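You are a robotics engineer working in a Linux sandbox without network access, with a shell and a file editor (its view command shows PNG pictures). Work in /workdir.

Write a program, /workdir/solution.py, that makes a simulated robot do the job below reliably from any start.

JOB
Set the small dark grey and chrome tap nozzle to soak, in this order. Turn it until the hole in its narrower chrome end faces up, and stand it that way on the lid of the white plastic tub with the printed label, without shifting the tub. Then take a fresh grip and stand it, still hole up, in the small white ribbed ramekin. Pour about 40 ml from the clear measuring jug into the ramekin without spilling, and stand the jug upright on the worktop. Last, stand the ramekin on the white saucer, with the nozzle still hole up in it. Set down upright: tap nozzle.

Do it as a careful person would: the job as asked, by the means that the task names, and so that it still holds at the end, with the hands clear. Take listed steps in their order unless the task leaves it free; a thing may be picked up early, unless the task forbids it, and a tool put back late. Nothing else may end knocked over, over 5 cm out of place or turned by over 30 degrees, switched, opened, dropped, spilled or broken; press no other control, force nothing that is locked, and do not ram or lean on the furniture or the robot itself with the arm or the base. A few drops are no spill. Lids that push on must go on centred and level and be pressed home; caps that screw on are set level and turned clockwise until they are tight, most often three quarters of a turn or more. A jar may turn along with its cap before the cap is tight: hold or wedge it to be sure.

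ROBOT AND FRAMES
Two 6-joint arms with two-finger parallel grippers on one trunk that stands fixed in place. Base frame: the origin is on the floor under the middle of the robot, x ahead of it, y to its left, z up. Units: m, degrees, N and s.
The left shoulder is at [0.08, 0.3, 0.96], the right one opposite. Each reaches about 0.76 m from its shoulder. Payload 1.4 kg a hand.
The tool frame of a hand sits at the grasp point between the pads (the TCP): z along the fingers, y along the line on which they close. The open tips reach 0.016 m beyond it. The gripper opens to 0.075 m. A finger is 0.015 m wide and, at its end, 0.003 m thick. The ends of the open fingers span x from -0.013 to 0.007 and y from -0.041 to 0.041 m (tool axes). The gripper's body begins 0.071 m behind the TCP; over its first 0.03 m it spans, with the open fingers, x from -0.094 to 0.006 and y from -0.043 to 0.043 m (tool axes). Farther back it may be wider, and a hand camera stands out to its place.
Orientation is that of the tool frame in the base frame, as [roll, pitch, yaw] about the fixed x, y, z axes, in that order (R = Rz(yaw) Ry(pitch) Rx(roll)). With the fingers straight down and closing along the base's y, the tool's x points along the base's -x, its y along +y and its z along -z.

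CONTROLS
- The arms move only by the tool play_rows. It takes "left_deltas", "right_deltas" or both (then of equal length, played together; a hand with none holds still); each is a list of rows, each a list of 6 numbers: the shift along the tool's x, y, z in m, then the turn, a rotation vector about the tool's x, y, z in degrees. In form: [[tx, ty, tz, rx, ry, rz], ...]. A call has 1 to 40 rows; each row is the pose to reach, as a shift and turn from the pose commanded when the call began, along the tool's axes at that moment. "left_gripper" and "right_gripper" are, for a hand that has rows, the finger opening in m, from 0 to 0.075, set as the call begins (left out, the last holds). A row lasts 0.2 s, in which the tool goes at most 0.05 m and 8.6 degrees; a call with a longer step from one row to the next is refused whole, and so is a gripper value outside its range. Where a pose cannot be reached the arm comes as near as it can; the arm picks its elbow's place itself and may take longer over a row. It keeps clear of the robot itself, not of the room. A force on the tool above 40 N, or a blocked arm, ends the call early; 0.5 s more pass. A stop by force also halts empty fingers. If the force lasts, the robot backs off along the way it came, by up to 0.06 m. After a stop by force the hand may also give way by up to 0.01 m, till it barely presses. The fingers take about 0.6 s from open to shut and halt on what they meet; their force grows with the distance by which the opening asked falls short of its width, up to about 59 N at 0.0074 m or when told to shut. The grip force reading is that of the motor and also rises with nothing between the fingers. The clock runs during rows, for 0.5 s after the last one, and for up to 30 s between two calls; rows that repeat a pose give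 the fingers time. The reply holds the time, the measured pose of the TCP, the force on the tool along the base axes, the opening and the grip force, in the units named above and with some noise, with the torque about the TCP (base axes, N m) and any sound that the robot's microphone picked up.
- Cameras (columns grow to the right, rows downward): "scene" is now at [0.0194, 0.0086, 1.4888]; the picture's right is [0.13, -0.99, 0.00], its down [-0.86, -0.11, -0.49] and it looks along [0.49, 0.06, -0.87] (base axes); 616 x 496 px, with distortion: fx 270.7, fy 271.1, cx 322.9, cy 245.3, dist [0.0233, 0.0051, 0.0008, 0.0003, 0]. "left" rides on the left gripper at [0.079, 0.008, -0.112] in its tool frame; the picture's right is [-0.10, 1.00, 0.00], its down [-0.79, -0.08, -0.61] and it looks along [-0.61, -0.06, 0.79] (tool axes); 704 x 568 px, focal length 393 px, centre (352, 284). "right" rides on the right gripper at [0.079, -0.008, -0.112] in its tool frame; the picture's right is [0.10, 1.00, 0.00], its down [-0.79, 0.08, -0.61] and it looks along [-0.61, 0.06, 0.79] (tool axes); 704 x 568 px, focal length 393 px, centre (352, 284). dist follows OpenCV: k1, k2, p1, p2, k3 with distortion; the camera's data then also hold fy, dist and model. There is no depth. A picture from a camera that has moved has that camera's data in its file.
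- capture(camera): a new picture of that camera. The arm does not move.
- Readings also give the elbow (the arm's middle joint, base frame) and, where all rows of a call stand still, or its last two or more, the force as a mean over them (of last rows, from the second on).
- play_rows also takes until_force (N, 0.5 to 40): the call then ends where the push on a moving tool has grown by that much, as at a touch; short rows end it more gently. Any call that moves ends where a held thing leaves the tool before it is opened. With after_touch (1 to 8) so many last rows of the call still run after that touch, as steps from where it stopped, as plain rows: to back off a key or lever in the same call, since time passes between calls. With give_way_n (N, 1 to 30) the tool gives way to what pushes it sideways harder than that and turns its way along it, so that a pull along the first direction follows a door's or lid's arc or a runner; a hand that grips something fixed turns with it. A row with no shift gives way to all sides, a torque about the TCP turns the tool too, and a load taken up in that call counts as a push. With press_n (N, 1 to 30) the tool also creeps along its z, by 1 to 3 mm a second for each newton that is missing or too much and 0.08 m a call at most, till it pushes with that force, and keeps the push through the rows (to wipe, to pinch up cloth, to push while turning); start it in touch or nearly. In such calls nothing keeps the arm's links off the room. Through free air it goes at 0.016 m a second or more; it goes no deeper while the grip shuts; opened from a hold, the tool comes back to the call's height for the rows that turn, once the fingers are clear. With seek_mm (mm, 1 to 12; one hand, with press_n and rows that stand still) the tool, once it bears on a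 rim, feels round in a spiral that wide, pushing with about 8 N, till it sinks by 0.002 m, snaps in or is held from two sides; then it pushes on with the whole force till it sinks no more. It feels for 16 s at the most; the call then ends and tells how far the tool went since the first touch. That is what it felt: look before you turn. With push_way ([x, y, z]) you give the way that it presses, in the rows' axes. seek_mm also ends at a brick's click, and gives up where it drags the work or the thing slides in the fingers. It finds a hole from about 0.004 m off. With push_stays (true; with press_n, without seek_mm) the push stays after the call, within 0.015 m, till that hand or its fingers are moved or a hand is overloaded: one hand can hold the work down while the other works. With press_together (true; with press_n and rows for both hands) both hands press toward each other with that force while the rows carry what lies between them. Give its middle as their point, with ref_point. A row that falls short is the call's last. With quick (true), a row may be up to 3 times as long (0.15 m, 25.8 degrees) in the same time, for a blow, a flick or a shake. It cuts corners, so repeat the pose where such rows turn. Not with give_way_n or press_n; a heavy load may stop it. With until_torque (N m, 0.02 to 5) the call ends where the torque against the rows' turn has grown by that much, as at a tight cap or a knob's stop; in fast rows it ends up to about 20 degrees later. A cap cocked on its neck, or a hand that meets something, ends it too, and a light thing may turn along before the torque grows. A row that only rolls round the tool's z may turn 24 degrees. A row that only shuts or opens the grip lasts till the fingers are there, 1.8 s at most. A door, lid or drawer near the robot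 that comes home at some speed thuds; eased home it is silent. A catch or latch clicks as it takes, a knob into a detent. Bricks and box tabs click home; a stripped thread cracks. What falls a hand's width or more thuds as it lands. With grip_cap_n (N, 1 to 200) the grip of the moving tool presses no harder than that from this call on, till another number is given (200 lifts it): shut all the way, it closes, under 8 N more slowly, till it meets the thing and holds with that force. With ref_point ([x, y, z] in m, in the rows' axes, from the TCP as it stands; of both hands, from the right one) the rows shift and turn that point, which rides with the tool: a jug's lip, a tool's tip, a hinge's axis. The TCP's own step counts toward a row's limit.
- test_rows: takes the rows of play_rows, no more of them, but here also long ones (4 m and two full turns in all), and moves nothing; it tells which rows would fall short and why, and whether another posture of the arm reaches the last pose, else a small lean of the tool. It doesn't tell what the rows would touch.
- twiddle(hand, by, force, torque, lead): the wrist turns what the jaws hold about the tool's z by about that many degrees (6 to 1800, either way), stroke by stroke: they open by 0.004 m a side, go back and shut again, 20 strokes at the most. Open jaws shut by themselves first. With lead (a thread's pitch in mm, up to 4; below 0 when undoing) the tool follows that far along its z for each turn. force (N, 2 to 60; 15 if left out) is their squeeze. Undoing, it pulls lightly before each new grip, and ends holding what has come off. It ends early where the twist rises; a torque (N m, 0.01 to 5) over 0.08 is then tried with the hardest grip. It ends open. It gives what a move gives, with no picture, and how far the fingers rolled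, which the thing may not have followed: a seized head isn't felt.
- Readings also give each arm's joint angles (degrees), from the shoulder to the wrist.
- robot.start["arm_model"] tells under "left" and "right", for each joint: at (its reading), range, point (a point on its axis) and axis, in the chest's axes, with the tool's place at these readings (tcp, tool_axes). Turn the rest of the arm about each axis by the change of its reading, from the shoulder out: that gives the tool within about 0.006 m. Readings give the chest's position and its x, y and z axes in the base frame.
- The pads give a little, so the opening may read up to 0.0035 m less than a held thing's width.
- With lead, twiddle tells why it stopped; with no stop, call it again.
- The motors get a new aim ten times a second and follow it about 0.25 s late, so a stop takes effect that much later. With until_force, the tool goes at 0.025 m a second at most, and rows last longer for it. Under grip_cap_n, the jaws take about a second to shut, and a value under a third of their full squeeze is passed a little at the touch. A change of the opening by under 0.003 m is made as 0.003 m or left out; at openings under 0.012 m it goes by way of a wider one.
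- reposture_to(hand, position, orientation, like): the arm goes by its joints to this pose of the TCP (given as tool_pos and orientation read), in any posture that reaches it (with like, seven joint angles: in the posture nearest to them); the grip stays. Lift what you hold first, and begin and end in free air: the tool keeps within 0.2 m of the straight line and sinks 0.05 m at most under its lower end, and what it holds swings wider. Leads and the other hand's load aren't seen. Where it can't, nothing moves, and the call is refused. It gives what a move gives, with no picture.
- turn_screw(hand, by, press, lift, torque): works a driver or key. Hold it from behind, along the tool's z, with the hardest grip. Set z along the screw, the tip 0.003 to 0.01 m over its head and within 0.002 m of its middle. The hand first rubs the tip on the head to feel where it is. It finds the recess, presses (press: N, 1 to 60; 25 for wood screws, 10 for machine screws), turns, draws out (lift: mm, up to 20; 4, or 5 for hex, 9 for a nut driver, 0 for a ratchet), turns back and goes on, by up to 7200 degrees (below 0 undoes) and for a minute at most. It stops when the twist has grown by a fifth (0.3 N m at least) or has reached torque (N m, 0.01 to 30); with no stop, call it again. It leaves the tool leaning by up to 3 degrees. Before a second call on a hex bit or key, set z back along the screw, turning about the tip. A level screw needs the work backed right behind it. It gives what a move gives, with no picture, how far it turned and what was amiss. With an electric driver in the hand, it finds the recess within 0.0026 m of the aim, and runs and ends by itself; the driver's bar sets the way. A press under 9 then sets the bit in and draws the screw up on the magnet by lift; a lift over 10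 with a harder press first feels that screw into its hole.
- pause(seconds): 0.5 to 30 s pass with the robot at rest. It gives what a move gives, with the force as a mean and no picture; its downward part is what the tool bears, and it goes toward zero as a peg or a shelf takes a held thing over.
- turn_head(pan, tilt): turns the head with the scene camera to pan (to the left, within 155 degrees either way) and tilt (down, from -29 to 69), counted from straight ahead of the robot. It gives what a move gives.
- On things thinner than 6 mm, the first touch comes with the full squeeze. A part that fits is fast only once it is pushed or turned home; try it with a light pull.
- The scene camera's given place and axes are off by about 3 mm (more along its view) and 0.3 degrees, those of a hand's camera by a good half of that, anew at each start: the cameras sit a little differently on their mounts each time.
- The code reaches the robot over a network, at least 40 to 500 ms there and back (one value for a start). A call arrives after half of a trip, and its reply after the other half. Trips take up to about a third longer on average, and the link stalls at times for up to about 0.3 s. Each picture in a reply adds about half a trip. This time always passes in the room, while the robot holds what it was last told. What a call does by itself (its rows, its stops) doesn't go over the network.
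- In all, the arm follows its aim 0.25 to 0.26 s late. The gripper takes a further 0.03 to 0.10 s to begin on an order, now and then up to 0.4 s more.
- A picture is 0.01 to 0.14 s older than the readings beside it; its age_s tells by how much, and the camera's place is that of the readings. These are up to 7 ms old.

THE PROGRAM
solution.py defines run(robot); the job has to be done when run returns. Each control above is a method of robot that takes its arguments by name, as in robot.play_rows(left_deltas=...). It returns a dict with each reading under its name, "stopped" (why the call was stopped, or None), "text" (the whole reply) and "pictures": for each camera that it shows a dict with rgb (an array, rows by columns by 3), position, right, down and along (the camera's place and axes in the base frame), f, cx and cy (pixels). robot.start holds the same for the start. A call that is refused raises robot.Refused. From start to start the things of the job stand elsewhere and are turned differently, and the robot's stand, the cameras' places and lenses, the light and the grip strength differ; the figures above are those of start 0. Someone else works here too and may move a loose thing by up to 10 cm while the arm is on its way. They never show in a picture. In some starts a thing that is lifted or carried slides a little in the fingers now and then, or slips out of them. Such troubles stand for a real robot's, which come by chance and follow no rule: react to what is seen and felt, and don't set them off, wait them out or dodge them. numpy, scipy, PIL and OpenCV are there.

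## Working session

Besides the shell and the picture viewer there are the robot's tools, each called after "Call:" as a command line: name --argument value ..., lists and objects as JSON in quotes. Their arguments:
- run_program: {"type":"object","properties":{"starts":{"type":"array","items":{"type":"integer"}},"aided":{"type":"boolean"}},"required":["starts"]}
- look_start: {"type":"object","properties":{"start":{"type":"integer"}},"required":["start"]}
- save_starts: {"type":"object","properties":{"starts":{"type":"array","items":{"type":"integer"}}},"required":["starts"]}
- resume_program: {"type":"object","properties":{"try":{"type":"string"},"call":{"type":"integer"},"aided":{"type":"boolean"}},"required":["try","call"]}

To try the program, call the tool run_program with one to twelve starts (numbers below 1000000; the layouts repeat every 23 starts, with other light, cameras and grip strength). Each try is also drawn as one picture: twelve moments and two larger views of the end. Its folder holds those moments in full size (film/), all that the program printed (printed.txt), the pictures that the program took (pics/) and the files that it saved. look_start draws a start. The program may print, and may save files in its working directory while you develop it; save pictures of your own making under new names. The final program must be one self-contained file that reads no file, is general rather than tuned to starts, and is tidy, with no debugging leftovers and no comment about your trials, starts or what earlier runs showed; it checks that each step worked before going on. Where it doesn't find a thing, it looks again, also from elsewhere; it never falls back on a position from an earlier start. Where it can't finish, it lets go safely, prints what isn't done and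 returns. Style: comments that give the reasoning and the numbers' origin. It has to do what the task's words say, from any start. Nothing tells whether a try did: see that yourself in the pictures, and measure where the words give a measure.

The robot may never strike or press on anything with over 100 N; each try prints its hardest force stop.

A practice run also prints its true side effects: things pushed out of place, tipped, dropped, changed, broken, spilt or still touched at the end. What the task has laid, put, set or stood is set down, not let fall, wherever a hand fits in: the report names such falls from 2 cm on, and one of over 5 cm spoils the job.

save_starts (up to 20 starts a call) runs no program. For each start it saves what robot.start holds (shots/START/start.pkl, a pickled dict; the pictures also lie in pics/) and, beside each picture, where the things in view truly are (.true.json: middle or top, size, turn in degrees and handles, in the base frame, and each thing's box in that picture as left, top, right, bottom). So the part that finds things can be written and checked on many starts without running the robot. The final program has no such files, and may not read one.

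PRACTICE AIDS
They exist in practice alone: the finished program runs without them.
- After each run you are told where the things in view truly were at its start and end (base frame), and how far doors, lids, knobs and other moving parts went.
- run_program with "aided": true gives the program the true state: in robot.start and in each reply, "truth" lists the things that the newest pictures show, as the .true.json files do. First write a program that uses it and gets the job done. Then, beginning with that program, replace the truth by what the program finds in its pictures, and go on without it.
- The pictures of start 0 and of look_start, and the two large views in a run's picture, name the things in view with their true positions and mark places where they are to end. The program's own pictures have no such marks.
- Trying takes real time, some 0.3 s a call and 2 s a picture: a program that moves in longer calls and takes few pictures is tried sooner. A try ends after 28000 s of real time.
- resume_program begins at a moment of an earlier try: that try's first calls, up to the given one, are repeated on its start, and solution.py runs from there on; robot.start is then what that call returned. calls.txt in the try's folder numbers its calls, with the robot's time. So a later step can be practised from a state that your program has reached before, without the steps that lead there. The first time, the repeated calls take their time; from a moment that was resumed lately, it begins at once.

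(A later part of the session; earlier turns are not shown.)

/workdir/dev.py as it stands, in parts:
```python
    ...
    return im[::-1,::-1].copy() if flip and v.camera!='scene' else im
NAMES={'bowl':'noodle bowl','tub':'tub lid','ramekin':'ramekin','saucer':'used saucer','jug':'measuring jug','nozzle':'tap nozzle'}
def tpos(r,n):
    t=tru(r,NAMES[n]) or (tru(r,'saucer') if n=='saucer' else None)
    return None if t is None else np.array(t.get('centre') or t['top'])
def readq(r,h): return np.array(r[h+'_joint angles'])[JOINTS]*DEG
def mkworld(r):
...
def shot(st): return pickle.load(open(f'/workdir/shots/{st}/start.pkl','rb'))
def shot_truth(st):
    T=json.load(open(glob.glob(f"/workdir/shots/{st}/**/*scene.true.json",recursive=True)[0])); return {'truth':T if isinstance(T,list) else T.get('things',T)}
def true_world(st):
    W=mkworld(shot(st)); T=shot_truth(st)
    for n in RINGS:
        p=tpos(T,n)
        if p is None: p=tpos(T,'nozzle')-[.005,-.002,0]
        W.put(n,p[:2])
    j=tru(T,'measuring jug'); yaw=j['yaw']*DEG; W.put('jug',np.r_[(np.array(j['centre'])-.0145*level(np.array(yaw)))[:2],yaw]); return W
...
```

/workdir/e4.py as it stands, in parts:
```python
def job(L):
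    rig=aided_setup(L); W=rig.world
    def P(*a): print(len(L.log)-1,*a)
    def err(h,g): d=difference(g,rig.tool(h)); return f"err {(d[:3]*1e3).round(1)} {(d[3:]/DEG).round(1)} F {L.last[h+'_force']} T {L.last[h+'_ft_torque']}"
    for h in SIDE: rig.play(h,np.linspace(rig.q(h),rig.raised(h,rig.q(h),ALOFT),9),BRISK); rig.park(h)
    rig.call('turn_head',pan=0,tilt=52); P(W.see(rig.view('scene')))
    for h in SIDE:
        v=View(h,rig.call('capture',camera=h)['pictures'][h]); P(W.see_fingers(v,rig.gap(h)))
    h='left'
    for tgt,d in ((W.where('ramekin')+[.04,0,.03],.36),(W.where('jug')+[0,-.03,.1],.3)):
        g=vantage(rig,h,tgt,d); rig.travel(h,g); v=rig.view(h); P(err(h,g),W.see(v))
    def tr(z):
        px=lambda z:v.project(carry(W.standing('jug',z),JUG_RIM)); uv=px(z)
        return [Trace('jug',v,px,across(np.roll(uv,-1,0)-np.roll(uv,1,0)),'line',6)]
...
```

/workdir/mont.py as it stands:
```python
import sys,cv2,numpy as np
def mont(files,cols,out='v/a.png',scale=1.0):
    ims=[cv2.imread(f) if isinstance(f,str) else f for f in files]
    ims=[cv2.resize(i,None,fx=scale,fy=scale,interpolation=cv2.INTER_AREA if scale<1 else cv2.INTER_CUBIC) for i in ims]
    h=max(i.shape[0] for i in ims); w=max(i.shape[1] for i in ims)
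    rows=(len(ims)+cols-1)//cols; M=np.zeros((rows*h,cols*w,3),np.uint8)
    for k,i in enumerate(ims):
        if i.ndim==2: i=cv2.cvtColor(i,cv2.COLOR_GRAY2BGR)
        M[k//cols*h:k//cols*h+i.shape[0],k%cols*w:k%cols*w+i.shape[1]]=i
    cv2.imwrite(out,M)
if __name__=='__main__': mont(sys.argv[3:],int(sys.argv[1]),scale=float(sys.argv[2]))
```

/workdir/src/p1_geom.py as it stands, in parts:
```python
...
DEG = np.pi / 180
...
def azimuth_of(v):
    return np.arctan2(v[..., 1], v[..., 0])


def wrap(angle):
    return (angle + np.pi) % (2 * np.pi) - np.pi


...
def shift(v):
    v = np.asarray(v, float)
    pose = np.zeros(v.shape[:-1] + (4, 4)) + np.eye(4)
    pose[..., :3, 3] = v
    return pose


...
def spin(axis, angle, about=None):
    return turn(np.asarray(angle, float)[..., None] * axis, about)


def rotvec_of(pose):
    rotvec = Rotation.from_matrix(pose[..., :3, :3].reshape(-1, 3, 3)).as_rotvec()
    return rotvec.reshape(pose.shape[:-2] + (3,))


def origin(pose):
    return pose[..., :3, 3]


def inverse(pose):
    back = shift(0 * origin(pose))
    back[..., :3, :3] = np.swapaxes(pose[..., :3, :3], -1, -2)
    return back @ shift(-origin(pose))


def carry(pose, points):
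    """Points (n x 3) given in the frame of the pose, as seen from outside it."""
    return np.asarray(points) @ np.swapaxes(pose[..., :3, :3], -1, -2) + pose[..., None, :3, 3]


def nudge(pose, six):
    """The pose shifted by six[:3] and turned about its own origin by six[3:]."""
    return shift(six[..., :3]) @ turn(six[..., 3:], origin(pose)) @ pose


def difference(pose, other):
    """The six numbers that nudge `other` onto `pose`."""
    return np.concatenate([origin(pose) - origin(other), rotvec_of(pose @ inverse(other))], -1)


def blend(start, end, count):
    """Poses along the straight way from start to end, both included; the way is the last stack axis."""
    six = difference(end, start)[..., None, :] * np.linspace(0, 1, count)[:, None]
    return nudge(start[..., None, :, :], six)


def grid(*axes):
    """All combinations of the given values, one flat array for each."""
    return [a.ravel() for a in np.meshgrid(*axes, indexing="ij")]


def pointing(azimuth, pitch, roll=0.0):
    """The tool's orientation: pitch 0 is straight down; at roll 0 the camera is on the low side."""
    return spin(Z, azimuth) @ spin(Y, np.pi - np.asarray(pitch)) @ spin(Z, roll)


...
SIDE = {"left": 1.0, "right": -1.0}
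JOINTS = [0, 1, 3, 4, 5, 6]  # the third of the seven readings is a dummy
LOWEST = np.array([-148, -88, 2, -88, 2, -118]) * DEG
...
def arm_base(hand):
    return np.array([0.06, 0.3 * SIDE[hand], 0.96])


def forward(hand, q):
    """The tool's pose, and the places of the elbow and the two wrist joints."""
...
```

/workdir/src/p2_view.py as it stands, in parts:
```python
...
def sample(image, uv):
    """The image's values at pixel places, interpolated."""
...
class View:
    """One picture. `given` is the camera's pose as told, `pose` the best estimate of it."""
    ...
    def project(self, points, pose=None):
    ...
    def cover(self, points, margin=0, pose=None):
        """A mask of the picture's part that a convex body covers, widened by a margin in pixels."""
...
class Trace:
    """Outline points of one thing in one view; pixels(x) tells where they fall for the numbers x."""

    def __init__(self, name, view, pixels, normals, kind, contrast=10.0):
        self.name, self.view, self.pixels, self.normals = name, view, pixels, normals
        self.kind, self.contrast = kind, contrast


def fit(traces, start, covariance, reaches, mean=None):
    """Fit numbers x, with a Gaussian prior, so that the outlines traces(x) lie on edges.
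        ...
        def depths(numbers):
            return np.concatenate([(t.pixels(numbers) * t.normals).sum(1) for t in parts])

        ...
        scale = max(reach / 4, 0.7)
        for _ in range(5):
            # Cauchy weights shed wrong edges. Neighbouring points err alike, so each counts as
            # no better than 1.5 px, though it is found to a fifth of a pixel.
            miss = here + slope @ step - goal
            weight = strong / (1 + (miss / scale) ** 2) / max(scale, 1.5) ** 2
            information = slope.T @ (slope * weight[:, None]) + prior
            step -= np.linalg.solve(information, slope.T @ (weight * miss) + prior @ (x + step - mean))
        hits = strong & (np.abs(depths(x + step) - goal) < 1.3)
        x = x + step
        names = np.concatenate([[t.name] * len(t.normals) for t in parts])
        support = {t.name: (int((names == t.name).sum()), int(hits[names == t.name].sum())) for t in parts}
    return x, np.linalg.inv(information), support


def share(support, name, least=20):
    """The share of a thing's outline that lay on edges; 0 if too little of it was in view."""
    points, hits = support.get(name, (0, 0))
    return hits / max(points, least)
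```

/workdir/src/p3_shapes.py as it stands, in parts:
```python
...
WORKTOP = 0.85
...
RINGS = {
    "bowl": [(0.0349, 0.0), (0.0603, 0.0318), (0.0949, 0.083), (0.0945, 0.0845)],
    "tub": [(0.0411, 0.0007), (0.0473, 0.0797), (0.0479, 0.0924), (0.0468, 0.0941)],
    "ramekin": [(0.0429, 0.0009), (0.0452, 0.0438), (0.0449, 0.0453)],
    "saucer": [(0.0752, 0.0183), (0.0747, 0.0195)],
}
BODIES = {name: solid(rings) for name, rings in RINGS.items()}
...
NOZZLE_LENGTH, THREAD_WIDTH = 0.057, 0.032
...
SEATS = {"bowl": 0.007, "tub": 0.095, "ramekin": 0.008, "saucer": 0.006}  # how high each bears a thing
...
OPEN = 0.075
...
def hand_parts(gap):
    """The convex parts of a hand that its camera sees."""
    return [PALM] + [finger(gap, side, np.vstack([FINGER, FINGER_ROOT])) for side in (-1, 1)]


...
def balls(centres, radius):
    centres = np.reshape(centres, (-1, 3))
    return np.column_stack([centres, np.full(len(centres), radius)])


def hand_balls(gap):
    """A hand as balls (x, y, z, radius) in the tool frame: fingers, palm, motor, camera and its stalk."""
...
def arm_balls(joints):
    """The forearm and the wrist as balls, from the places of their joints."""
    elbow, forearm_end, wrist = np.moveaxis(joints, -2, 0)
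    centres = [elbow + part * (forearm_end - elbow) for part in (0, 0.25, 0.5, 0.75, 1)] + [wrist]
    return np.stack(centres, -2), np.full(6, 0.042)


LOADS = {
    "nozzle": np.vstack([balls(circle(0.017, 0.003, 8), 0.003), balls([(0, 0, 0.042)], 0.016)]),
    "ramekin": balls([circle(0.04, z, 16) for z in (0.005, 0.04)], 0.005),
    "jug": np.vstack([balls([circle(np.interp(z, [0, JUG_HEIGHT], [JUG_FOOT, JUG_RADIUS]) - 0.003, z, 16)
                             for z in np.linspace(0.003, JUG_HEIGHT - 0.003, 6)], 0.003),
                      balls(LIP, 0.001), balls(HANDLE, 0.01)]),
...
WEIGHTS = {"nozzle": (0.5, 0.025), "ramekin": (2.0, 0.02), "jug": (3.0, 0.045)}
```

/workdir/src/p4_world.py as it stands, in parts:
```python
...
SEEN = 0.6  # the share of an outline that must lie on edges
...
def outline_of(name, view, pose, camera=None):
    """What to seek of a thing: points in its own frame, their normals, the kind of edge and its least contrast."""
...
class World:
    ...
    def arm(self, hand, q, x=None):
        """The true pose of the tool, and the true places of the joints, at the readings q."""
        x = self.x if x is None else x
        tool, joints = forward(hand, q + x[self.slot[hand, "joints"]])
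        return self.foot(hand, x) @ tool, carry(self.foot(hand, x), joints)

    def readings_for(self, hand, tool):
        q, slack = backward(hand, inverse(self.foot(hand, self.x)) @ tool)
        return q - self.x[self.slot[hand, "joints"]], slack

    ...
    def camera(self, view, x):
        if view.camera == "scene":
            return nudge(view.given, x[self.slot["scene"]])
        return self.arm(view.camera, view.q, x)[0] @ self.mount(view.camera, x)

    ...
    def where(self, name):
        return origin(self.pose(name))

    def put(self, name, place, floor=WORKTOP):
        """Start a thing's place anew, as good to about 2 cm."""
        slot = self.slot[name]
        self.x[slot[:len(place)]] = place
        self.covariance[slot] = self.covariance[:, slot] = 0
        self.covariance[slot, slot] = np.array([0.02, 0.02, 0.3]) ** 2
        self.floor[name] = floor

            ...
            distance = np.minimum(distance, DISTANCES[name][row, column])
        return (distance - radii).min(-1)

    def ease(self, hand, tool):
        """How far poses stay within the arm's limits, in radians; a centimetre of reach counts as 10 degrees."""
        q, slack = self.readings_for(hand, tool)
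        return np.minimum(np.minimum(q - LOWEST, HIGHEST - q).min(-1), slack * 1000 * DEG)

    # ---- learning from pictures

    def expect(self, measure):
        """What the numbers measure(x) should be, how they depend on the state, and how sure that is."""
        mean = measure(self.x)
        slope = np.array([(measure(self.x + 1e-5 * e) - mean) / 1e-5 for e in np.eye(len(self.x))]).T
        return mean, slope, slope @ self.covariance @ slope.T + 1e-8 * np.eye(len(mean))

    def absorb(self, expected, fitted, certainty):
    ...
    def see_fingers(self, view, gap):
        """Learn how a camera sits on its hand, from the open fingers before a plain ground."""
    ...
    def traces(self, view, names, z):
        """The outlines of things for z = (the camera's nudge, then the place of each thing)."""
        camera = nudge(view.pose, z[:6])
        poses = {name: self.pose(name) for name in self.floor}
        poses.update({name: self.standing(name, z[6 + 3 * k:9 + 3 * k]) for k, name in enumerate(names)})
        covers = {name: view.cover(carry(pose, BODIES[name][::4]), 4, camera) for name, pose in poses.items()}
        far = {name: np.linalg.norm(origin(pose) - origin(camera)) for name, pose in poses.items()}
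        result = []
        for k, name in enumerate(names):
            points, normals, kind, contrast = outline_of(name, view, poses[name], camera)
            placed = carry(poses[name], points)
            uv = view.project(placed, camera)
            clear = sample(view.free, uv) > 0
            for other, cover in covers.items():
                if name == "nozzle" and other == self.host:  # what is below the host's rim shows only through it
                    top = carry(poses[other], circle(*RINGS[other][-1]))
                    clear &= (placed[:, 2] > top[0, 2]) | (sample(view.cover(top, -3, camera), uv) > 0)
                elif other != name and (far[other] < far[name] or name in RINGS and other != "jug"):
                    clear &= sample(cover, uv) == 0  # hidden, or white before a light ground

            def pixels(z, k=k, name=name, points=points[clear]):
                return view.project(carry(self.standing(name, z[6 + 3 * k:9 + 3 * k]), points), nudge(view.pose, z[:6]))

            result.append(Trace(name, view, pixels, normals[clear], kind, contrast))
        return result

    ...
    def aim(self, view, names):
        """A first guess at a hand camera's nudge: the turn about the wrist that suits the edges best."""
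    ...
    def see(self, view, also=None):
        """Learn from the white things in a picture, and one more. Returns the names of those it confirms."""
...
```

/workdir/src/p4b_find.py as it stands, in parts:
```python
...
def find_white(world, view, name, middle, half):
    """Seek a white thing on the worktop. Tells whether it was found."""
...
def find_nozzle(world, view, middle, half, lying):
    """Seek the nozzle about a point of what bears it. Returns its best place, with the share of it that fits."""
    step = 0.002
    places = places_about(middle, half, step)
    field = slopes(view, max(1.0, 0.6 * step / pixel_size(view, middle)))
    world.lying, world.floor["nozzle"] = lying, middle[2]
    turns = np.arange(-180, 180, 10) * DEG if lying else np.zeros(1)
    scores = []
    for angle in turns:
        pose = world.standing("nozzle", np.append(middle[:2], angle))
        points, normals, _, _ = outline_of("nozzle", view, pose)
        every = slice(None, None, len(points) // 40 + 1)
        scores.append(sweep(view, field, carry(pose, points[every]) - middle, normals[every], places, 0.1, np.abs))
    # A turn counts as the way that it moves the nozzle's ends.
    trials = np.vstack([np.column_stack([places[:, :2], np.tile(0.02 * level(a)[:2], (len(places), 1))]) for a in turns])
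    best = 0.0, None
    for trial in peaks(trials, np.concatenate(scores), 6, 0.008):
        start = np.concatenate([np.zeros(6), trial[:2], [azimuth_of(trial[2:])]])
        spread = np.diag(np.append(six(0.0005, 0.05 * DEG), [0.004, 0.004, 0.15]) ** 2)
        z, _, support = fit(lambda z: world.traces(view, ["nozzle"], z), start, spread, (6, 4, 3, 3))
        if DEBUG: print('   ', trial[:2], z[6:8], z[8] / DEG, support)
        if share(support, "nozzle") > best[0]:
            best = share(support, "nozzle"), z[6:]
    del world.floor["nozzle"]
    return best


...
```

View /workdir/v/a.png

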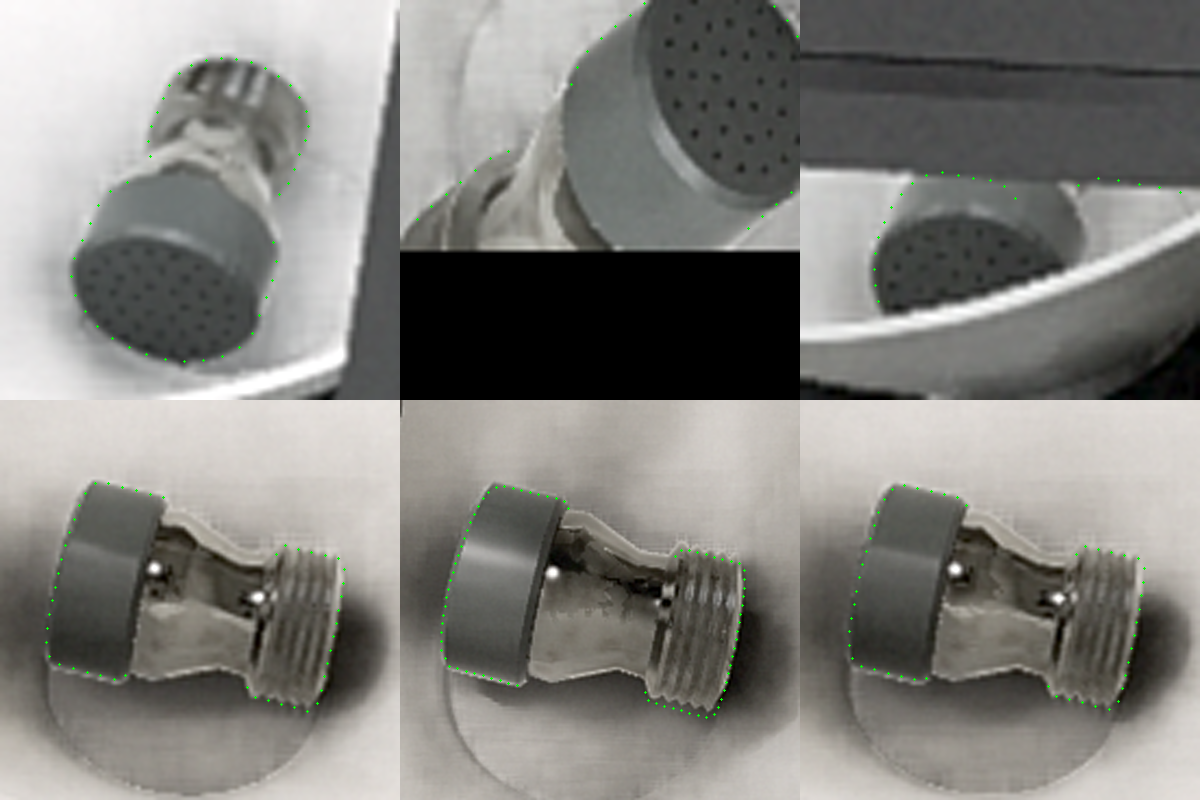

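```bash
cd /workdir && cat > src/p5_motion.py <<'EOF'
# ---------------------------------------------------------------- moving
# The joints are springs with friction, so a command has to lead the posture that is wanted:
# by the load's torque over the stiffness, by the friction in the direction of travel, and by
# whatever else the last move showed. Both figures were fitted to commands against readings.

STIFFNESS = np.array([80, 80, 80, 10, 10, 10])  # N m a radian
FRICTION = np.array([0.2, 0.22, 0.35, 0.4, 0.35, 0.3]) * DEG
BRISK, CALM, GENTLE = (0.03, 6 * DEG), (0.012, 3 * DEG), (0.004, 1.5 * DEG)  # the most that a row goes
PARKED = np.array([-85, -10, 85, 70, 90, 0]) * DEG  # swung outward, out of the head's view
ALOFT = WORKTOP + 0.2  # a hand above this clears the jug, the tallest thing about
OTHER = {"left": "right", "right": "left"}


class Trouble(Exception):
    """A step did not work out; the text tells why."""


def paced(path, pace):
    """Rows along a path of poses, which speed up and slow down smoothly."""
    steps = difference(path[1:], path[:-1])
    costs = np.maximum(np.linalg.norm(steps[:, :3], axis=1) / pace[0], np.linalg.norm(steps[:, 3:], axis=1) / pace[1])
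    walked = np.append(0, np.cumsum(costs + 1e-9))
    ramp = min(3, int(walked[-1]))  # rows of speeding up, and as many of slowing down
    count = int(np.ceil(walked[-1])) + ramp
    speeds = np.minimum(np.minimum(np.arange(1, count + 1), np.arange(count, 0, -1)), ramp + 1)
    places = np.interp(np.cumsum(speeds) / speeds.sum() * walked[-1], walked, np.arange(len(path)))
    before = np.minimum(places.astype(int), len(steps) - 1)
    return nudge(path[before], steps[before] * (places - before)[:, None])


def apart(body, other):
    """The least distance between two sets of balls; the first may be a stack of sets."""
    (centres, radii), (places, sizes) = body, other
    least = np.inf
    for place, size in zip(places, sizes):
        least = np.minimum(least, (np.linalg.norm(centres - place, axis=-1) - radii).min(-1) - size)
    return least


def raised_by(height, pose):
    return shift(np.asarray(height, float)[..., None] * Z) @ pose


def drawn_back(distance, tool):
    return tool @ shift(-np.asarray(distance, float)[..., None] * Z)


class Rig:
    """The robot, moved in true poses: the world model turns them into what the arms should read."""

    def __init__(self, robot):
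        self.robot = robot
        self.readings = dict(robot.start)
        self.world = World({hand: inverse(self.read(hand)) @ View(hand, robot.start["pictures"][hand]).given
                            for hand in SIDE})
        self.aim = {hand: self.q(hand) for hand in SIDE}  # the last command, as joint angles
        self.heading = {hand: np.zeros(6) for hand in SIDE}  # the way that each joint last went
        self.rest = {hand: np.zeros(6) for hand in SIDE}  # the lead that load and friction don't explain
        self.held = {}  # hand: (name of the thing, its pose in the tool frame)

    def call(self, control, **arguments):
        reply = getattr(self.robot, control)(**arguments)
        self.readings.update(reply)
        return reply

    def q(self, hand):
        return np.array(self.readings[hand + "_joint angles"])[JOINTS] * DEG

    def gap(self, hand):
        return self.readings[hand + "_finger_gap"]

    def read(self, hand):
        angles = np.array(self.readings[hand + "_orientation"]) * DEG
        return shift(self.readings[hand + "_tool_pos"]) @ spin(Z, angles[2]) @ spin(Y, angles[1]) @ spin(X, angles[0])

    def tool(self, hand):
        return self.world.arm(hand, self.q(hand))[0]

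    def load(self, hand):
        """The pose of what a hand holds."""
        return self.tool(hand) @ self.held[hand][1]

    # ---- rows

    def sag(self, hand, q):
        if hand not in self.held:
            return 0 * q
        name, hold = self.held[hand]
        weight, middle = WEIGHTS[name]
        nearby = q[..., None, :] + 1e-4 * np.vstack([np.zeros(6), np.eye(6)])
        heights = origin(forward(hand, nearby)[0] @ hold @ shift(middle * Z))[..., 2]
        return weight * (heights[..., 1:] - heights[..., :1]) / 1e-4 / STIFFNESS

    def command(self, hand, aims, pace, gap=None):
        """Play rows through the given aims. Rows count from the last command, so that is kept track of."""
        path = forward(hand, np.vstack([self.aim[hand], aims]))[0]
        base, rows = path[0], paced(path, pace)
        for first in range(0, len(rows), 40):
            deltas = inverse(base) @ rows[first:first + 40]
            arguments = {hand + "_deltas": np.hstack([origin(deltas), rotvec_of(deltas) / DEG]).tolist()}
            if gap is not None:
                arguments[hand + "_gripper"] = gap
            stopped = self.call("play_rows", **arguments)["stopped"]
            if stopped:
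                self.aim[hand] = self.q(hand) + self.sag(hand, self.q(hand))
                self.heading[hand], self.rest[hand] = np.zeros((2, 6))
                raise Trouble(f"the {hand} arm was stopped: {stopped}")
            base = base @ deltas[-1]
        self.aim[hand] = aims[-1]

    def play(self, hand, way, pace, gap=None, learn=True):
        """Run through joint readings. `learn` takes the miss at the end into the lead of the next move."""
        last = way[-1] - np.vstack([self.q(hand), way])[-6:][0]
        self.heading[hand] = np.where(np.abs(last) > 0.1 * DEG, np.sign(last), self.heading[hand])
        self.command(hand, way + self.sag(hand, way) + FRICTION * self.heading[hand] + self.rest[hand], pace, gap)
        if learn:
            self.rest[hand] = self.rest[hand] + way[-1] - self.q(hand)

    def follow(self, hand, path, pace=CALM, **options):
        if self.world.ease(hand, path).min() < -DEG:
            raise Trouble(f"the {hand} arm can't reach where it has to")
        self.play(hand, self.world.readings_for(hand, path)[0], pace, **options)

    def slide(self, hand, goal, pace=CALM, **options):
        """Go straight to a pose."""
        self.follow(hand, blend(self.tool(hand), goal, 9)[1:], pace, **options)

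    def settle(self, hand, goal, within=0.002, tries=4):
        """Correct what sag and friction leave of the way to a pose."""
        for _ in range(tries):
            miss = difference(goal, self.tool(hand))
            if np.linalg.norm(miss[:3]) < within and np.linalg.norm(miss[3:]) < within / 0.1:
                break
            self.slide(hand, goal, GENTLE)

    def grip(self, hand, gap, force=200):
        self.call("play_rows", **{hand + "_deltas": [[0.0] * 6] * 2, hand + "_gripper": gap, "grip_cap_n": force})

    # ---- keeping clear

    def body(self, hand, q, gap, load=None):
        """An arm with its hand and load, as the centres and radii of balls."""
        tool, joints = self.world.arm(hand, q)
        parts = hand_balls(gap)
        if load:
            name, hold = load
            parts = np.vstack([parts, np.column_stack([carry(hold, LOADS[name][:, :3]), LOADS[name][:, 3]])])
        centres, radii = arm_balls(joints)
        return np.concatenate([carry(tool, parts[:, :3]), centres], -2), np.append(parts[:, 3], radii)

    def parked(self, hand):
        return np.abs(self.q(hand) - PARKED).max() < 10 * DEG

    def room(self, hand, q, gap, load=None, ignore=()):
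        """How far an arm at the readings q stays from the things, the worktop and the other arm."""
        body = self.body(hand, q, gap, load)
        room = self.world.room(*body, ignore)
        other = OTHER[hand]
        if not self.parked(other):
            room = np.minimum(room, apart(body, self.body(other, self.q(other), self.gap(other), self.held.get(other))))
        return room

    def comfort(self, hand, poses, gap, wanted, ignore=()):
        """1 for poses with 15 degrees left at each joint and the wanted room; below 0 for impossible ones."""
        score = np.minimum(self.world.ease(hand, poses) / (15 * DEG), 1.0)
        able = score > 0
        if able.any():
            room = self.room(hand, self.world.readings_for(hand, poses[able])[0], gap, None, ignore)
            score[able] = np.minimum(score[able], room / wanted)
        return score

    # ---- ways through the room

    def go(self, hand, ways, pace, gap=None):
        """Take the first of several ways that keeps 3 cm clear, but for its ends, or else the clearest."""
        best = np.inf, None
        for way in ways:
            room = self.room(hand, way, max(self.gap(hand), gap or 0), self.held.get(hand))
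            gone = np.append(0, np.cumsum(np.abs(np.diff(way, axis=0)).max(1)))
            wanted = np.minimum(0.03, np.minimum(room[0] + 0.06 * gone, room[-1] + 0.06 * (gone[-1] - gone)))
            lack = (wanted - room).max()
            if lack < best[0]:
                best = lack, way
            if lack < 0.004:
                break
        if best[0] > 0.022:
            raise Trouble(f"the {hand} arm finds no clear way")
        self.play(hand, best[1], pace, gap)

    def tipped_back(self, hand, q, height):
        """The posture with the shoulder tipped back until the hand and its load are above a height."""
        postures = q - np.arange(0, max(q[1] - LOWEST[1] - 8 * DEG, DEG), 2 * DEG)[:, None] * np.eye(6)[1]
        centres, radii = self.body(hand, postures, OPEN, self.held.get(hand))
        lowest = (centres[..., 2] - radii)[:, :-6].min(-1)  # the last six balls are the arm's
        return postures[np.argmax(np.minimum(lowest, height))]

    def swing(self, hand, goal, pace=BRISK, gap=None):
        """Go by the joints to a posture, lifting the arm over whatever is in the way."""
        def ways(start):
            for height in (0, *(ALOFT + np.arange(-0.1, 0.11, 0.04))):
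                corners = [start, self.tipped_back(hand, start, height), self.tipped_back(hand, goal, height), goal]
                yield np.vstack([np.linspace(a, b, 20) for a, b in zip(corners, corners[1:]) if (a != b).any()])

        self.rest[hand] = np.zeros(6)
        self.go(hand, ways(self.q(hand)), pace, gap)

    def travel(self, hand, goal, pace=BRISK, gap=None):
        self.swing(hand, self.world.readings_for(hand, goal)[0], pace, gap)

    def ferry(self, hand, goal, pace=CALM):
        """Carry a load without tilting it: up, across and down, no higher than need be."""
        def ways(start):
            for top in max(start[2, 3], goal[2, 3]) + np.arange(0, 0.17, 0.02):
                corners = [start, raised_by(top - start[2, 3], start), raised_by(top - goal[2, 3], goal), goal]
                path = np.concatenate([blend(a, b, 16) for a, b in zip(corners, corners[1:]) if not np.allclose(a, b)])
                if self.world.ease(hand, path).min() > 0:
                    yield self.world.readings_for(hand, path)[0]

        self.go(hand, ways(self.tool(hand)), pace)

    def park(self, hand):
        if not self.parked(hand):
            self.swing(hand, PARKED)

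    # ---- setting down

    def set_down(self, hand, goal, gap):
        """Lower a load till it stands, the tool being expected at `goal` then, and let go of it."""
        self.slide(hand, raised_by(0.022, goal))
        self.settle(hand, raised_by(0.022, goal), 0.004)
        self.slide(hand, raised_by(0.012, goal), GENTLE)
        self.settle(hand, raised_by(0.012, goal))
        # The force readings are too rough to feel this. But the arm is soft, so it simply stays
        # behind its command once the load stands.
        name, hold = self.held[hand]
        for height in np.arange(0.006, -0.027, -0.004):
            self.follow(hand, raised_by([height], goal), GENTLE, learn=False)
            lag = self.load(hand)[2, 3] - raised_by(height, goal @ hold)[2, 3]
            if DEBUG: print('  lag', round(height, 3), round(lag, 4))
            if lag > 0.006:
                break
        else:
            raise Trouble(f"the {name} met nothing to stand on")
        # Slacken the arm first, or it would spring when the fingers open.
        stood = self.load(hand)
        del self.held[hand]
        self.heading[hand], self.rest[hand] = np.zeros((2, 6))
        self.play(hand, self.q(hand)[None], GENTLE, learn=False)
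        self.grip(hand, gap)
        return stood

    def withdraw(self, hand, distance=0.06):
        """Draw the open hand straight back, as far as the arm allows."""
        path = drawn_back(np.linspace(0, distance, 9)[1:], self.tool(hand))
        able = np.cumprod(self.world.ease(hand, path) > 0).astype(bool)
        if able.any():
            self.follow(hand, path[able])

    # ---- pictures

    def view(self, camera):
        """A new picture, with the robot's own parts and its loads masked out."""
        view = View(camera, self.call("capture", camera=camera)["pictures"][camera])
        view.q = None if camera == "scene" else self.q(camera)
        view.pose = self.world.camera(view, self.world.x)
        for hand in SIDE:
            tool, joints = self.world.arm(hand, self.q(hand))
            parts = [carry(tool, part) for part in hand_parts(self.gap(hand))]
            if hand != camera:
                cube = 0.045 * np.stack(grid([-1, 1], [-1, 1], [-1, 1]), -1)
                chain = [arm_base(hand), *joints, origin(tool @ shift([-0.044, 0, -0.11]))]
                parts += [np.vstack([a + cube, b + cube]) for a, b in zip(chain, chain[1:])]
            for part in parts:
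                view.free &= 1 - view.cover(part, 5)
        view.with_loads = view.free.copy()
        for hand, (name, _) in self.held.items():
            view.free &= 1 - view.cover(carry(self.load(hand), BODIES[name][::4]), 8)
        return view

    def vantages(self, hand, target, distance, pitch, azimuth=None):
        """Tool poses whose camera looks at a point, and how far each is from the one asked for."""
        if azimuth is None:
            azimuth = azimuth_of(target - arm_base(hand))
        aside, steeper, farther = grid(np.arange(-60, 61, 15) * DEG, np.arange(-18, 37, 6) * DEG, [0, 0.04, 0.08, 0.14])
        ray = np.array([-0.3, 0, 0.954])  # the middle of the picture's part that the fingers leave free
        eye = origin(self.world.mounts[hand]) + (distance + farther[:, None]) * ray
        poses = shift(target) @ pointing(azimuth + aside, pitch + steeper) @ shift(-eye)
        return poses, 0.3 * np.abs(aside) + np.abs(steeper) + 2.5 * farther

    def look(self, hand, target, distance, pitch=25 * DEG, azimuth=None):
        """Bring a hand's camera before a point and take a picture."""
        poses, cost = self.vantages(hand, target, distance, pitch, azimuth)
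        comfort = self.comfort(hand, poses, OPEN, 0.07)
        if comfort.max() < 0.3:
            raise Trouble(f"the {hand} hand can't get a view")
        self.travel(hand, poses[np.argmin(cost + 10 * np.maximum(0.5 - comfort, 0))], gap=OPEN)
        return self.view(hand)


EOF
cat > src/p6_nozzle.py <<'EOF'
# ---------------------------------------------------------------- keeping track of the white things

WORK_AREA = np.array([0.6, -0.05, WORKTOP]), (0.3, 0.52)  # middle and half widths of the worktop within reach
MOVED = 0.13  # someone may shift a thing by 10 cm


def seat(world, name):
    """The middle of the surface on which a white thing bears another."""
    return world.where(name) + SEATS[name] * Z


def survey(rig, names):
    """Seek white things with the head, the idle arms being out of its view."""
    world = rig.world
    for hand in set(SIDE) - set(rig.held):
        rig.park(hand)
    for pan, tilt in ((0, 52), (-15, 44), (15, 44)):
        rig.call("turn_head", pan=pan, tilt=tilt)
        view = rig.view("scene")
        seen = world.see(view)
        names = [name for name in names if name not in seen]
        for name in names:
            world.floor.pop(name, None)
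        names = [name for name in names if not find_white(world, view, name, *WORK_AREA)]
        world.see(view)
        if not names:
            return view
    raise Trouble("can't find the " + " or the ".join(names))


def spot(rig, view, name):
    """Whether a picture shows a white thing, at its place or moved from it."""
    world = rig.world
    return (name in world.see(view)
            or find_white(world, view, name, world.where(name), MOVED) and name in world.see(view))


def visit(rig, hand, name, distance=0.25, pitch=25 * DEG):
    """Have a close look at a white thing, wherever it is by now. Returns the picture."""
    for _ in range(3):
        before = rig.world.where(name)
        view = rig.look(hand, before + RINGS[name][-1][1] / 2 * Z, distance, pitch)
        if not spot(rig, view, name):
            survey(rig, [name])
        elif np.linalg.norm(rig.world.where(name) - before) < 0.04:
            return view
    raise Trouble(f"can't get a clear view of the {name}")


def prepare(rig):
    """Clear the head's view, find the white things, and learn how each camera sits."""
    for hand in SIDE:
        rig.play(hand, np.linspace(rig.q(hand), rig.tipped_back(hand, rig.q(hand), ALOFT), 9), BRISK, OPEN)
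        rig.park(hand)
    survey(rig, ["bowl", "saucer", "tub", "ramekin"])  # the large ones first: they could pass for a small one
    for hand in SIDE:
        rig.world.see_fingers(View(hand, rig.call("capture", camera=hand)["pictures"][hand]), rig.gap(hand))


def orient(rig, hand):
    """Learn an arm's errors from a wide view: among several things, one that was moved can't mislead."""
    world = rig.world
    slot = world.slot[hand, "joints"]
    for distance in (0.38, 0.44, 0.34):
        if world.covariance[slot[3], slot[3]] < (1.5 * DEG) ** 2:
            return
        names = ["tub", "saucer", "bowl" if hand == "right" else "ramekin"]
        world.see(rig.look(hand, np.mean([world.where(name) for name in names], 0), distance, 30 * DEG))


# ---------------------------------------------------------------- the nozzle

NOZZLE_GAP = 0.046  # 7 mm to spare on each side of the thread


def nozzle_grip(around, pitch):
    """A grip on the thread, in the nozzle's frame. The tips reach 9 mm past the thread's middle."""
    return shift(0.0495 * Z) @ pointing(around, pitch) @ shift([0.001, 0, -0.007])


def locate_nozzle(rig, hand):
    """Find the nozzle in or on one of the white things, the likeliest first."""
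    world = rig.world
    world.floor.pop("nozzle", None)
    for host in dict.fromkeys([world.host or "bowl", "bowl", "tub", "ramekin", "saucer"]):
        view = visit(rig, hand, host, 0.22, 20 * DEG)
        world.host = host
        half = {"bowl": 0.024, "tub": 0.04, "ramekin": 0.02, "saucer": 0.04}[host]
        found = [(*find_nozzle(world, view, seat(world, host), half, lying), lying) for lying in (False, True)]
        if DEBUG: print('nozzle', host, found)
        fits, place, world.lying = max(found, key=lambda entry: entry[0])
        if fits > 0.65:
            world.put("nozzle", place, seat(world, host)[2])
            world.see(view, "nozzle")
            return
    raise Trouble("can't find the nozzle")


def standing_poses(rig, hand, target, grips):
    """For each grip, tool poses from all sides that stand the nozzle on a thing, with their comfort."""
    point = seat(rig.world, target)
    sides = np.arange(-90, 91, 10) * DEG
    poses = shift(point) @ spin(Z, azimuth_of(point - arm_base(hand)) + sides) @ grips[:, None]
    ways = np.stack([poses, raised_by(0.06, poses), drawn_back(0.05, poses)], -3)
    comfort = np.minimum(rig.comfort(hand, ways, NOZZLE_GAP, 0.03, [target, "nozzle"]),
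                         rig.comfort(hand, ways, NOZZLE_GAP, 0.008, ["nozzle"]))
    return poses, comfort.min(-1) - 0.1 * np.abs(sides)


def plan_nozzle(rig, hand, target):
    """The grip that suits both taking the nozzle and standing it on the target, with its comfort."""
    world = rig.world
    pitches = np.arange(50, 111, 5) * DEG if world.lying else np.arange(20, 61, 5) * DEG
    stand = standing_poses(rig, hand, target, nozzle_grip(0 * pitches, pitches))[1].max(-1)
    # The jaws turn a lying nozzle into line as they close, so the hand may come a little askew.
    around, skew = grid(np.arange(-180, 180, 6) * DEG, np.array([0, -12, 12] if world.lying else [0]) * DEG)
    grips = nozzle_grip(around + 0 * pitches[:, None], pitches[:, None] + 0 * around) @ spin(Z, skew)
    ways = drawn_back([0, 0.025, 0.05], (world.pose("nozzle") @ grips)[..., None, :, :])
    take = rig.comfort(hand, ways, NOZZLE_GAP, 0.007, ["nozzle"]).min(-1)
    straight = np.abs(wrap(azimuth_of(ways[..., 0, :3, 2]) - azimuth_of(world.where("nozzle") - arm_base(hand))))
    cost = np.abs(skew) + 0.2 * (np.abs(around) if world.lying else straight) + 0.3 * np.abs(pitches - 35 * DEG)[:, None]
    comfort = np.minimum(take, stand[:, None])
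    k, n = np.unravel_index(np.argmax(np.minimum(comfort, 0.8) - cost), cost.shape)
    if DEBUG: print('plan', pitches[k] / DEG, around[n] / DEG, skew[n] / DEG, take[k, n], stand[k])
    return comfort[k, n], grips[k, n], grips[k, n] @ spin(Z, -skew[n])


def reach_for(rig, hand, name, grip, gap):
    """Bring the open hand to a grip on a thing, checking on the way that the thing is still there."""
    world = rig.world
    planned = world.where(name)
    rig.travel(hand, drawn_back(0.05, world.pose(name) @ grip), gap=gap)
    for distance in (0.022, 0.0):
        view = rig.view(hand)
        seen = world.see(view, name)
        if DEBUG: print('  reach', seen, (world.where(name) - planned) * 1e3)
        if name not in seen or np.linalg.norm(world.where(name) - planned) > 0.015:
            rig.slide(hand, drawn_back(0.05, shift(planned - world.where(name)) @ world.pose(name) @ grip))
            raise Trouble(f"the {name} is not where it was")
        goal = drawn_back(distance, world.pose(name) @ grip)
        rig.slide(hand, goal, GENTLE)
        rig.settle(hand, goal)


def check_nozzle_hold(rig, hand):
    """Measure how the nozzle sits in the fingers, which may change while it is carried."""
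    view = rig.view(hand)
    hold = rig.held[hand][1]
    thread = shift(0.0495 * Z)
    free, view.free = view.free, view.with_loads
    tool = rig.tool(hand)

    def pose(z):
        return tool @ nudge(hold @ thread, z) @ inverse(thread)

    def traces(z):
        points, normals, kind, contrast = outline_of("nozzle", view, pose(z))
        clear = sample(view.free, view.project(carry(pose(z), points))) > 0
        return [Trace("nozzle", view, lambda z: view.project(carry(pose(z), points[clear])), normals[clear], kind, contrast)]

    spread = np.array([0.004, 0.001, 0.004, 2 * DEG, 8 * DEG, 2 * DEG])  # it can't leave the pads' plane
    z, _, support = fit(traces, np.zeros(6), np.diag(spread ** 2), (20, 12, 7, 4, 3))
    if DEBUG: print('  hold', z[:3] * 1e3, z[3:] / DEG, support)
    if share(support, "nozzle") > SEEN:
        rig.held[hand] = "nozzle", inverse(tool) @ pose(z)
    view.free = free
    return view


def stand_nozzle(rig, target):
    """Take the nozzle from where it is, and stand it hole up on the tub or in the ramekin."""
    world, hand = rig.world, "right"
    orient(rig, hand)
    visit(rig, hand, target)
    locate_nozzle(rig, hand)
    comfort, grip, aligned = plan_nozzle(rig, hand, target)
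    if comfort < 0.1:
        raise Trouble("no grip on the nozzle can be reached")
    reach_for(rig, hand, "nozzle", grip, NOZZLE_GAP)
    rig.grip(hand, 0.0, 40)
    if DEBUG: print('gap', rig.gap(hand), SHOW('tap nozzle'))
    if abs(rig.gap(hand) - THREAD_WIDTH) > 0.006:
        raise Trouble("the fingers missed the nozzle's thread")
    rig.held[hand] = "nozzle", inverse(aligned)
    del world.floor["nozzle"]
    rig.slide(hand, drawn_back(0.03, rig.tool(hand)) if world.lying else raised_by(0.03, rig.tool(hand)), GENTLE)
    check_nozzle_hold(rig, hand)

    def standing():
        grip = inverse(rig.held[hand][1])
        poses, comfort = standing_poses(rig, hand, target, (spin(Z, -azimuth_of(grip[:3, 2])) @ grip)[None])
        return poses[0, comfort.argmax()]

    rig.travel(hand, raised_by(0.07, standing()), CALM)
    view = check_nozzle_hold(rig, hand)
    print('over', world.see(view), SHOW('tap nozzle'), origin(rig.load(hand) @ shift(0.029 * Z)))
    stood = rig.set_down(hand, standing(), NOZZLE_GAP + 0.004)
    print('stood', origin(stood) - seat(world, target), SHOW('tap nozzle', 'tub lid', 'ramekin'))
    world.host, world.lying = target, False
    world.put("nozzle", origin(stood)[:2], seat(world, target)[2])
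    rig.withdraw(hand)
    print('left', SHOW('tap nozzle'))


EOF
python3 - <<'EOF'
p='/workdir/src/p2_view.py'; s=open(p).read()
s=s.replace('''    def __init__(self, name, view, pixels, normals, kind, contrast=10.0):
        self.name, self.view, self.pixels, self.normals = name, view, pixels, normals
        self.kind, self.contrast = kind, contrast
''','''    def __init__(self, name, view, pixels, normals, kind, contrast=10.0, within=1.3):
        self.name, self.view, self.pixels, self.normals = name, view, pixels, normals
        self.kind, self.contrast, self.within = kind, contrast, within
''')
s=s.replace('''        hits = strong & (np.abs(depths(x + step) - goal) < 1.3)
''','''        within = np.concatenate([np.full(len(t.normals), t.within) for t in parts])
        hits = strong & (np.abs(depths(x + step) - goal) < within)
''')
open(p,'w').write(s)
p='/workdir/src/p4_world.py'; s=open(p).read()
s=s.replace('''            result.append(Trace(name, view, pixels, normals[clear], kind, contrast))''','''            within = max(1.3, 0.0008 * view.focal[0] / far[name])  # the shapes are good to 0.8 mm
            result.append(Trace(name, view, pixels, normals[clear], kind, contrast, within))''')
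open(p,'w').write(s)
p='/workdir/src/p4b_find.py'; s=open(p).read()
s=s.replace('''        if DEBUG: print('   ', trial[:2], z[6:8], z[8] / DEG, support)
        if share(support, "nozzle") > best[0]:
            best = share(support, "nozzle"), z[6:]''','''        if share(support, "nozzle", 36) > best[0]:
            best = share(support, "nozzle", 36), z[6:]''')
open(p,'w').write(s)
EOF
cat > harness.py <<'EOF'
# ---- development harness (not part of the final program)
import pickle, traceback, builtins
np.set_printoptions(precision=4,suppress=True,linewidth=200)
DEBUG=True
class Logged:
    def __init__(s,robot): s.r=robot; s.start=robot.start; s.Refused=robot.Refused; s.log=[('start',{},s.strip(robot.start))]; s.last=dict(robot.start); s.notes=[]; s.rig=None
    def strip(s,r):
        r=dict(r); r.pop('text',None)
        if r.get('pictures'): r['pictures']={c:{k:v for k,v in p.items() if k!='rgb'} for c,p in r['pictures'].items()}
        return r
    def __getattr__(s,name):
        def f(**kw):
            st=pickle.dumps({k:(v.__dict__ if k=='world' else v) for k,v in s.rig.__dict__.items() if k not in('robot','readings','first_view')}) if s.rig else None
            r=getattr(s.r,name)(**kw); s.log.append((name,kw,{**s.strip(r),'state':st})); s.last.update(r); return r
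        return f
    def tru(s,name,src=None):
        t=[x for x in (src or s.last).get('truth',[]) if x['name']==name and (name=='used saucer' or 'centre' in x)]
        return t[0] if t else None
    def show(s,*names):
        return ' '.join(f"{n.split()[-1]}:{t['centre']} y{t['yaw']:.0f} t{t['tilt']}" for n in names for t in [s.tru(n)] if t)
_init=Rig.__init__
def _new(self,robot): _init(self,robot); robot.rig=self
Rig.__init__=_new
def logged(job):
    def run(robot):
        global SHOW,print,LOG
        LOG=L=Logged(robot); SHOW=L.show; print=lambda *a:builtins.print(len(L.log)-1,*a)
        try: job(L)
        except Exception: traceback.print_exc(file=__import__('sys').stdout)
        finally: pickle.dump((L.log,L.notes),open('log.pkl','wb'))
    return run
EOF
cat > e5.py <<'EOF'
def job(L):
    rig=Rig(L); prepare(rig)
    stand_nozzle(rig,'tub'); stand_nozzle(rig,'ramekin'); locate_nozzle(rig,'right'); rig.park('right')
run=logged(job)
EOF
cat > t20.py <<'EOF'
from dev import *
import dev; dev.DEBUG=True
class Fake:
    def __init__(s,st): s.start=shot(st)
def fakerig(st):
    rig=Rig(Fake(st)); rig.world=true_world(st)
    for h in SIDE: q=np.zeros(7); q[JOINTS]=PARKED/DEG; rig.readings[h+'_joint angles']=q
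    return rig
if __name__=='__main__':
  for st in range(23):
    rig=fakerig(st); W=rig.world; W.host='bowl'; W.lying=True; W.put('nozzle',np.r_[tpos(shot_truth(st),'nozzle')[:2],-96*DEG],.857)
    t=time.time(); print(st,end=' '); plan_nozzle(rig,'right','tub')
    W.host='tub'; W.lying=False; W.put('nozzle',W.where('tub')[:2],.945); print(round(time.time()-t,1),end='     '); plan_nozzle(rig,'right','ramekin')
EOF
python3 t20.py
```

```text
0 plan 95.0 6.0 0.0 -0.2020305089120354 0.6525000327756573
0.1     plan 35.0 119.99999999999999 0.0 1.0 1.0
1 plan 100.0 12.0 0.0 0.14285714964249305 0.050925595005655064
0.1     plan 35.0 114.0 0.0 1.0 1.0
2 plan 95.0 6.0 0.0 -0.2020305089120354 0.6525000327756573
0.1     plan 35.0 119.99999999999999 0.0 1.0 1.0
3 plan 95.0 6.0 0.0 -0.2020305089120354 0.6525000327756573
0.1     plan 40.0 132.0 0.0 1.0 0.9825467074800567
4 plan 95.0 6.0 0.0 -0.2020305089120354 0.6525000327756573
0.1     plan 55.0 126.0 0.0 1.0 0.9650934149601134
5 plan 95.0 6.0 0.0 -0.2020305089120354 0.6525000327756609
0.1     plan 55.0 132.0 0.0 1.0 0.7569843927578275
6 plan 95.0 6.0 0.0 -0.2020305089120354 0.5975851312357181
0.1     plan 35.0 119.99999999999999 0.0 1.0 1.0
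7 plan 95.0 6.0 0.0 -0.2020305089120354 0.6525000327756536
0.1     plan 35.0 114.0 0.0 1.0 1.0
8 plan 95.0 6.0 0.0 -0.2020305089120354 0.5866318414395902
0.2     plan 35.0 119.99999999999999 0.0 1.0 0.9476401224401702
9 plan 95.0 6.0 0.0 -0.2020305089120354 0.6525000327756536
0.2     plan 35.0 119.99999999999999 0.0 1.0 1.0
10 plan 95.0 6.0 0.0 -0.2020305089120354 0.6525000327756609
0.2     plan 35.0 132.0 0.0 1.0 0.9127335374002835
11 plan 100.0 12.0 0.0 0.14285714964249305 0.1806034049745745
0.2     plan 35.0 126.0 0.0 1.0 1.0
12 plan 100.0 12.0 0.0 0.14285714964249305 -0.0480833781101295
0.1     plan 35.0 126.0 0.0 1.0 1.0
13 plan 95.0 6.0 0.0 -0.2020305089120354 0.6525000327756609
0.1     plan 45.0 119.99999999999999 0.0 1.0 1.0
14 plan 95.0 6.0 0.0 -0.2020305089120354 0.6525000327756573
0.2     plan 35.0 119.99999999999999 0.0 1.0 0.9476401224401702
15 plan 95.0 6.0 0.0 -0.2020305089120354 0.6525000327756573
0.1     plan 35.0 119.99999999999999 0.0 1.0 0.9825467074800567
16 plan 95.0 6.0 0.0 -0.2020305089120354 0.6525000327756462
0.2     plan 45.0 132.0 0.0 1.0 0.8789225756901574
17 plan 100.0 12.0 0.0 0.14285714964249305 -0.028573455986097226
0.2     plan 35.0 114.0 0.0 1.0 1.0
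18 plan 95.0 6.0 0.0 -0.2020305089120354 0.6350467402557176
0.2     plan 40.0 126.0 0.0 1.0 0.9825467074800567
19 plan 100.0 12.0 0.0 0.14285714964249305 0.04296738301502791
0.2     plan 40.0 119.99999999999999 0.0 1.0 1.0
20 plan 95.0 6.0 0.0 -0.2020305089120354 0.5923019768282453
0.2     plan 35.0 114.0 0.0 1.0 1.0
21 plan 95.0 6.0 0.0 -0.2020305089120354 -0.06865641170814282
0.1     plan 35.0 114.0 0.0 1.0 0.9825467074800567
22 plan 95.0 6.0 0.0 -0.2020305089120354 0.5929965722270515
0.1     plan 40.0 126.0 0.0 1.0 0.9650934149601134
```

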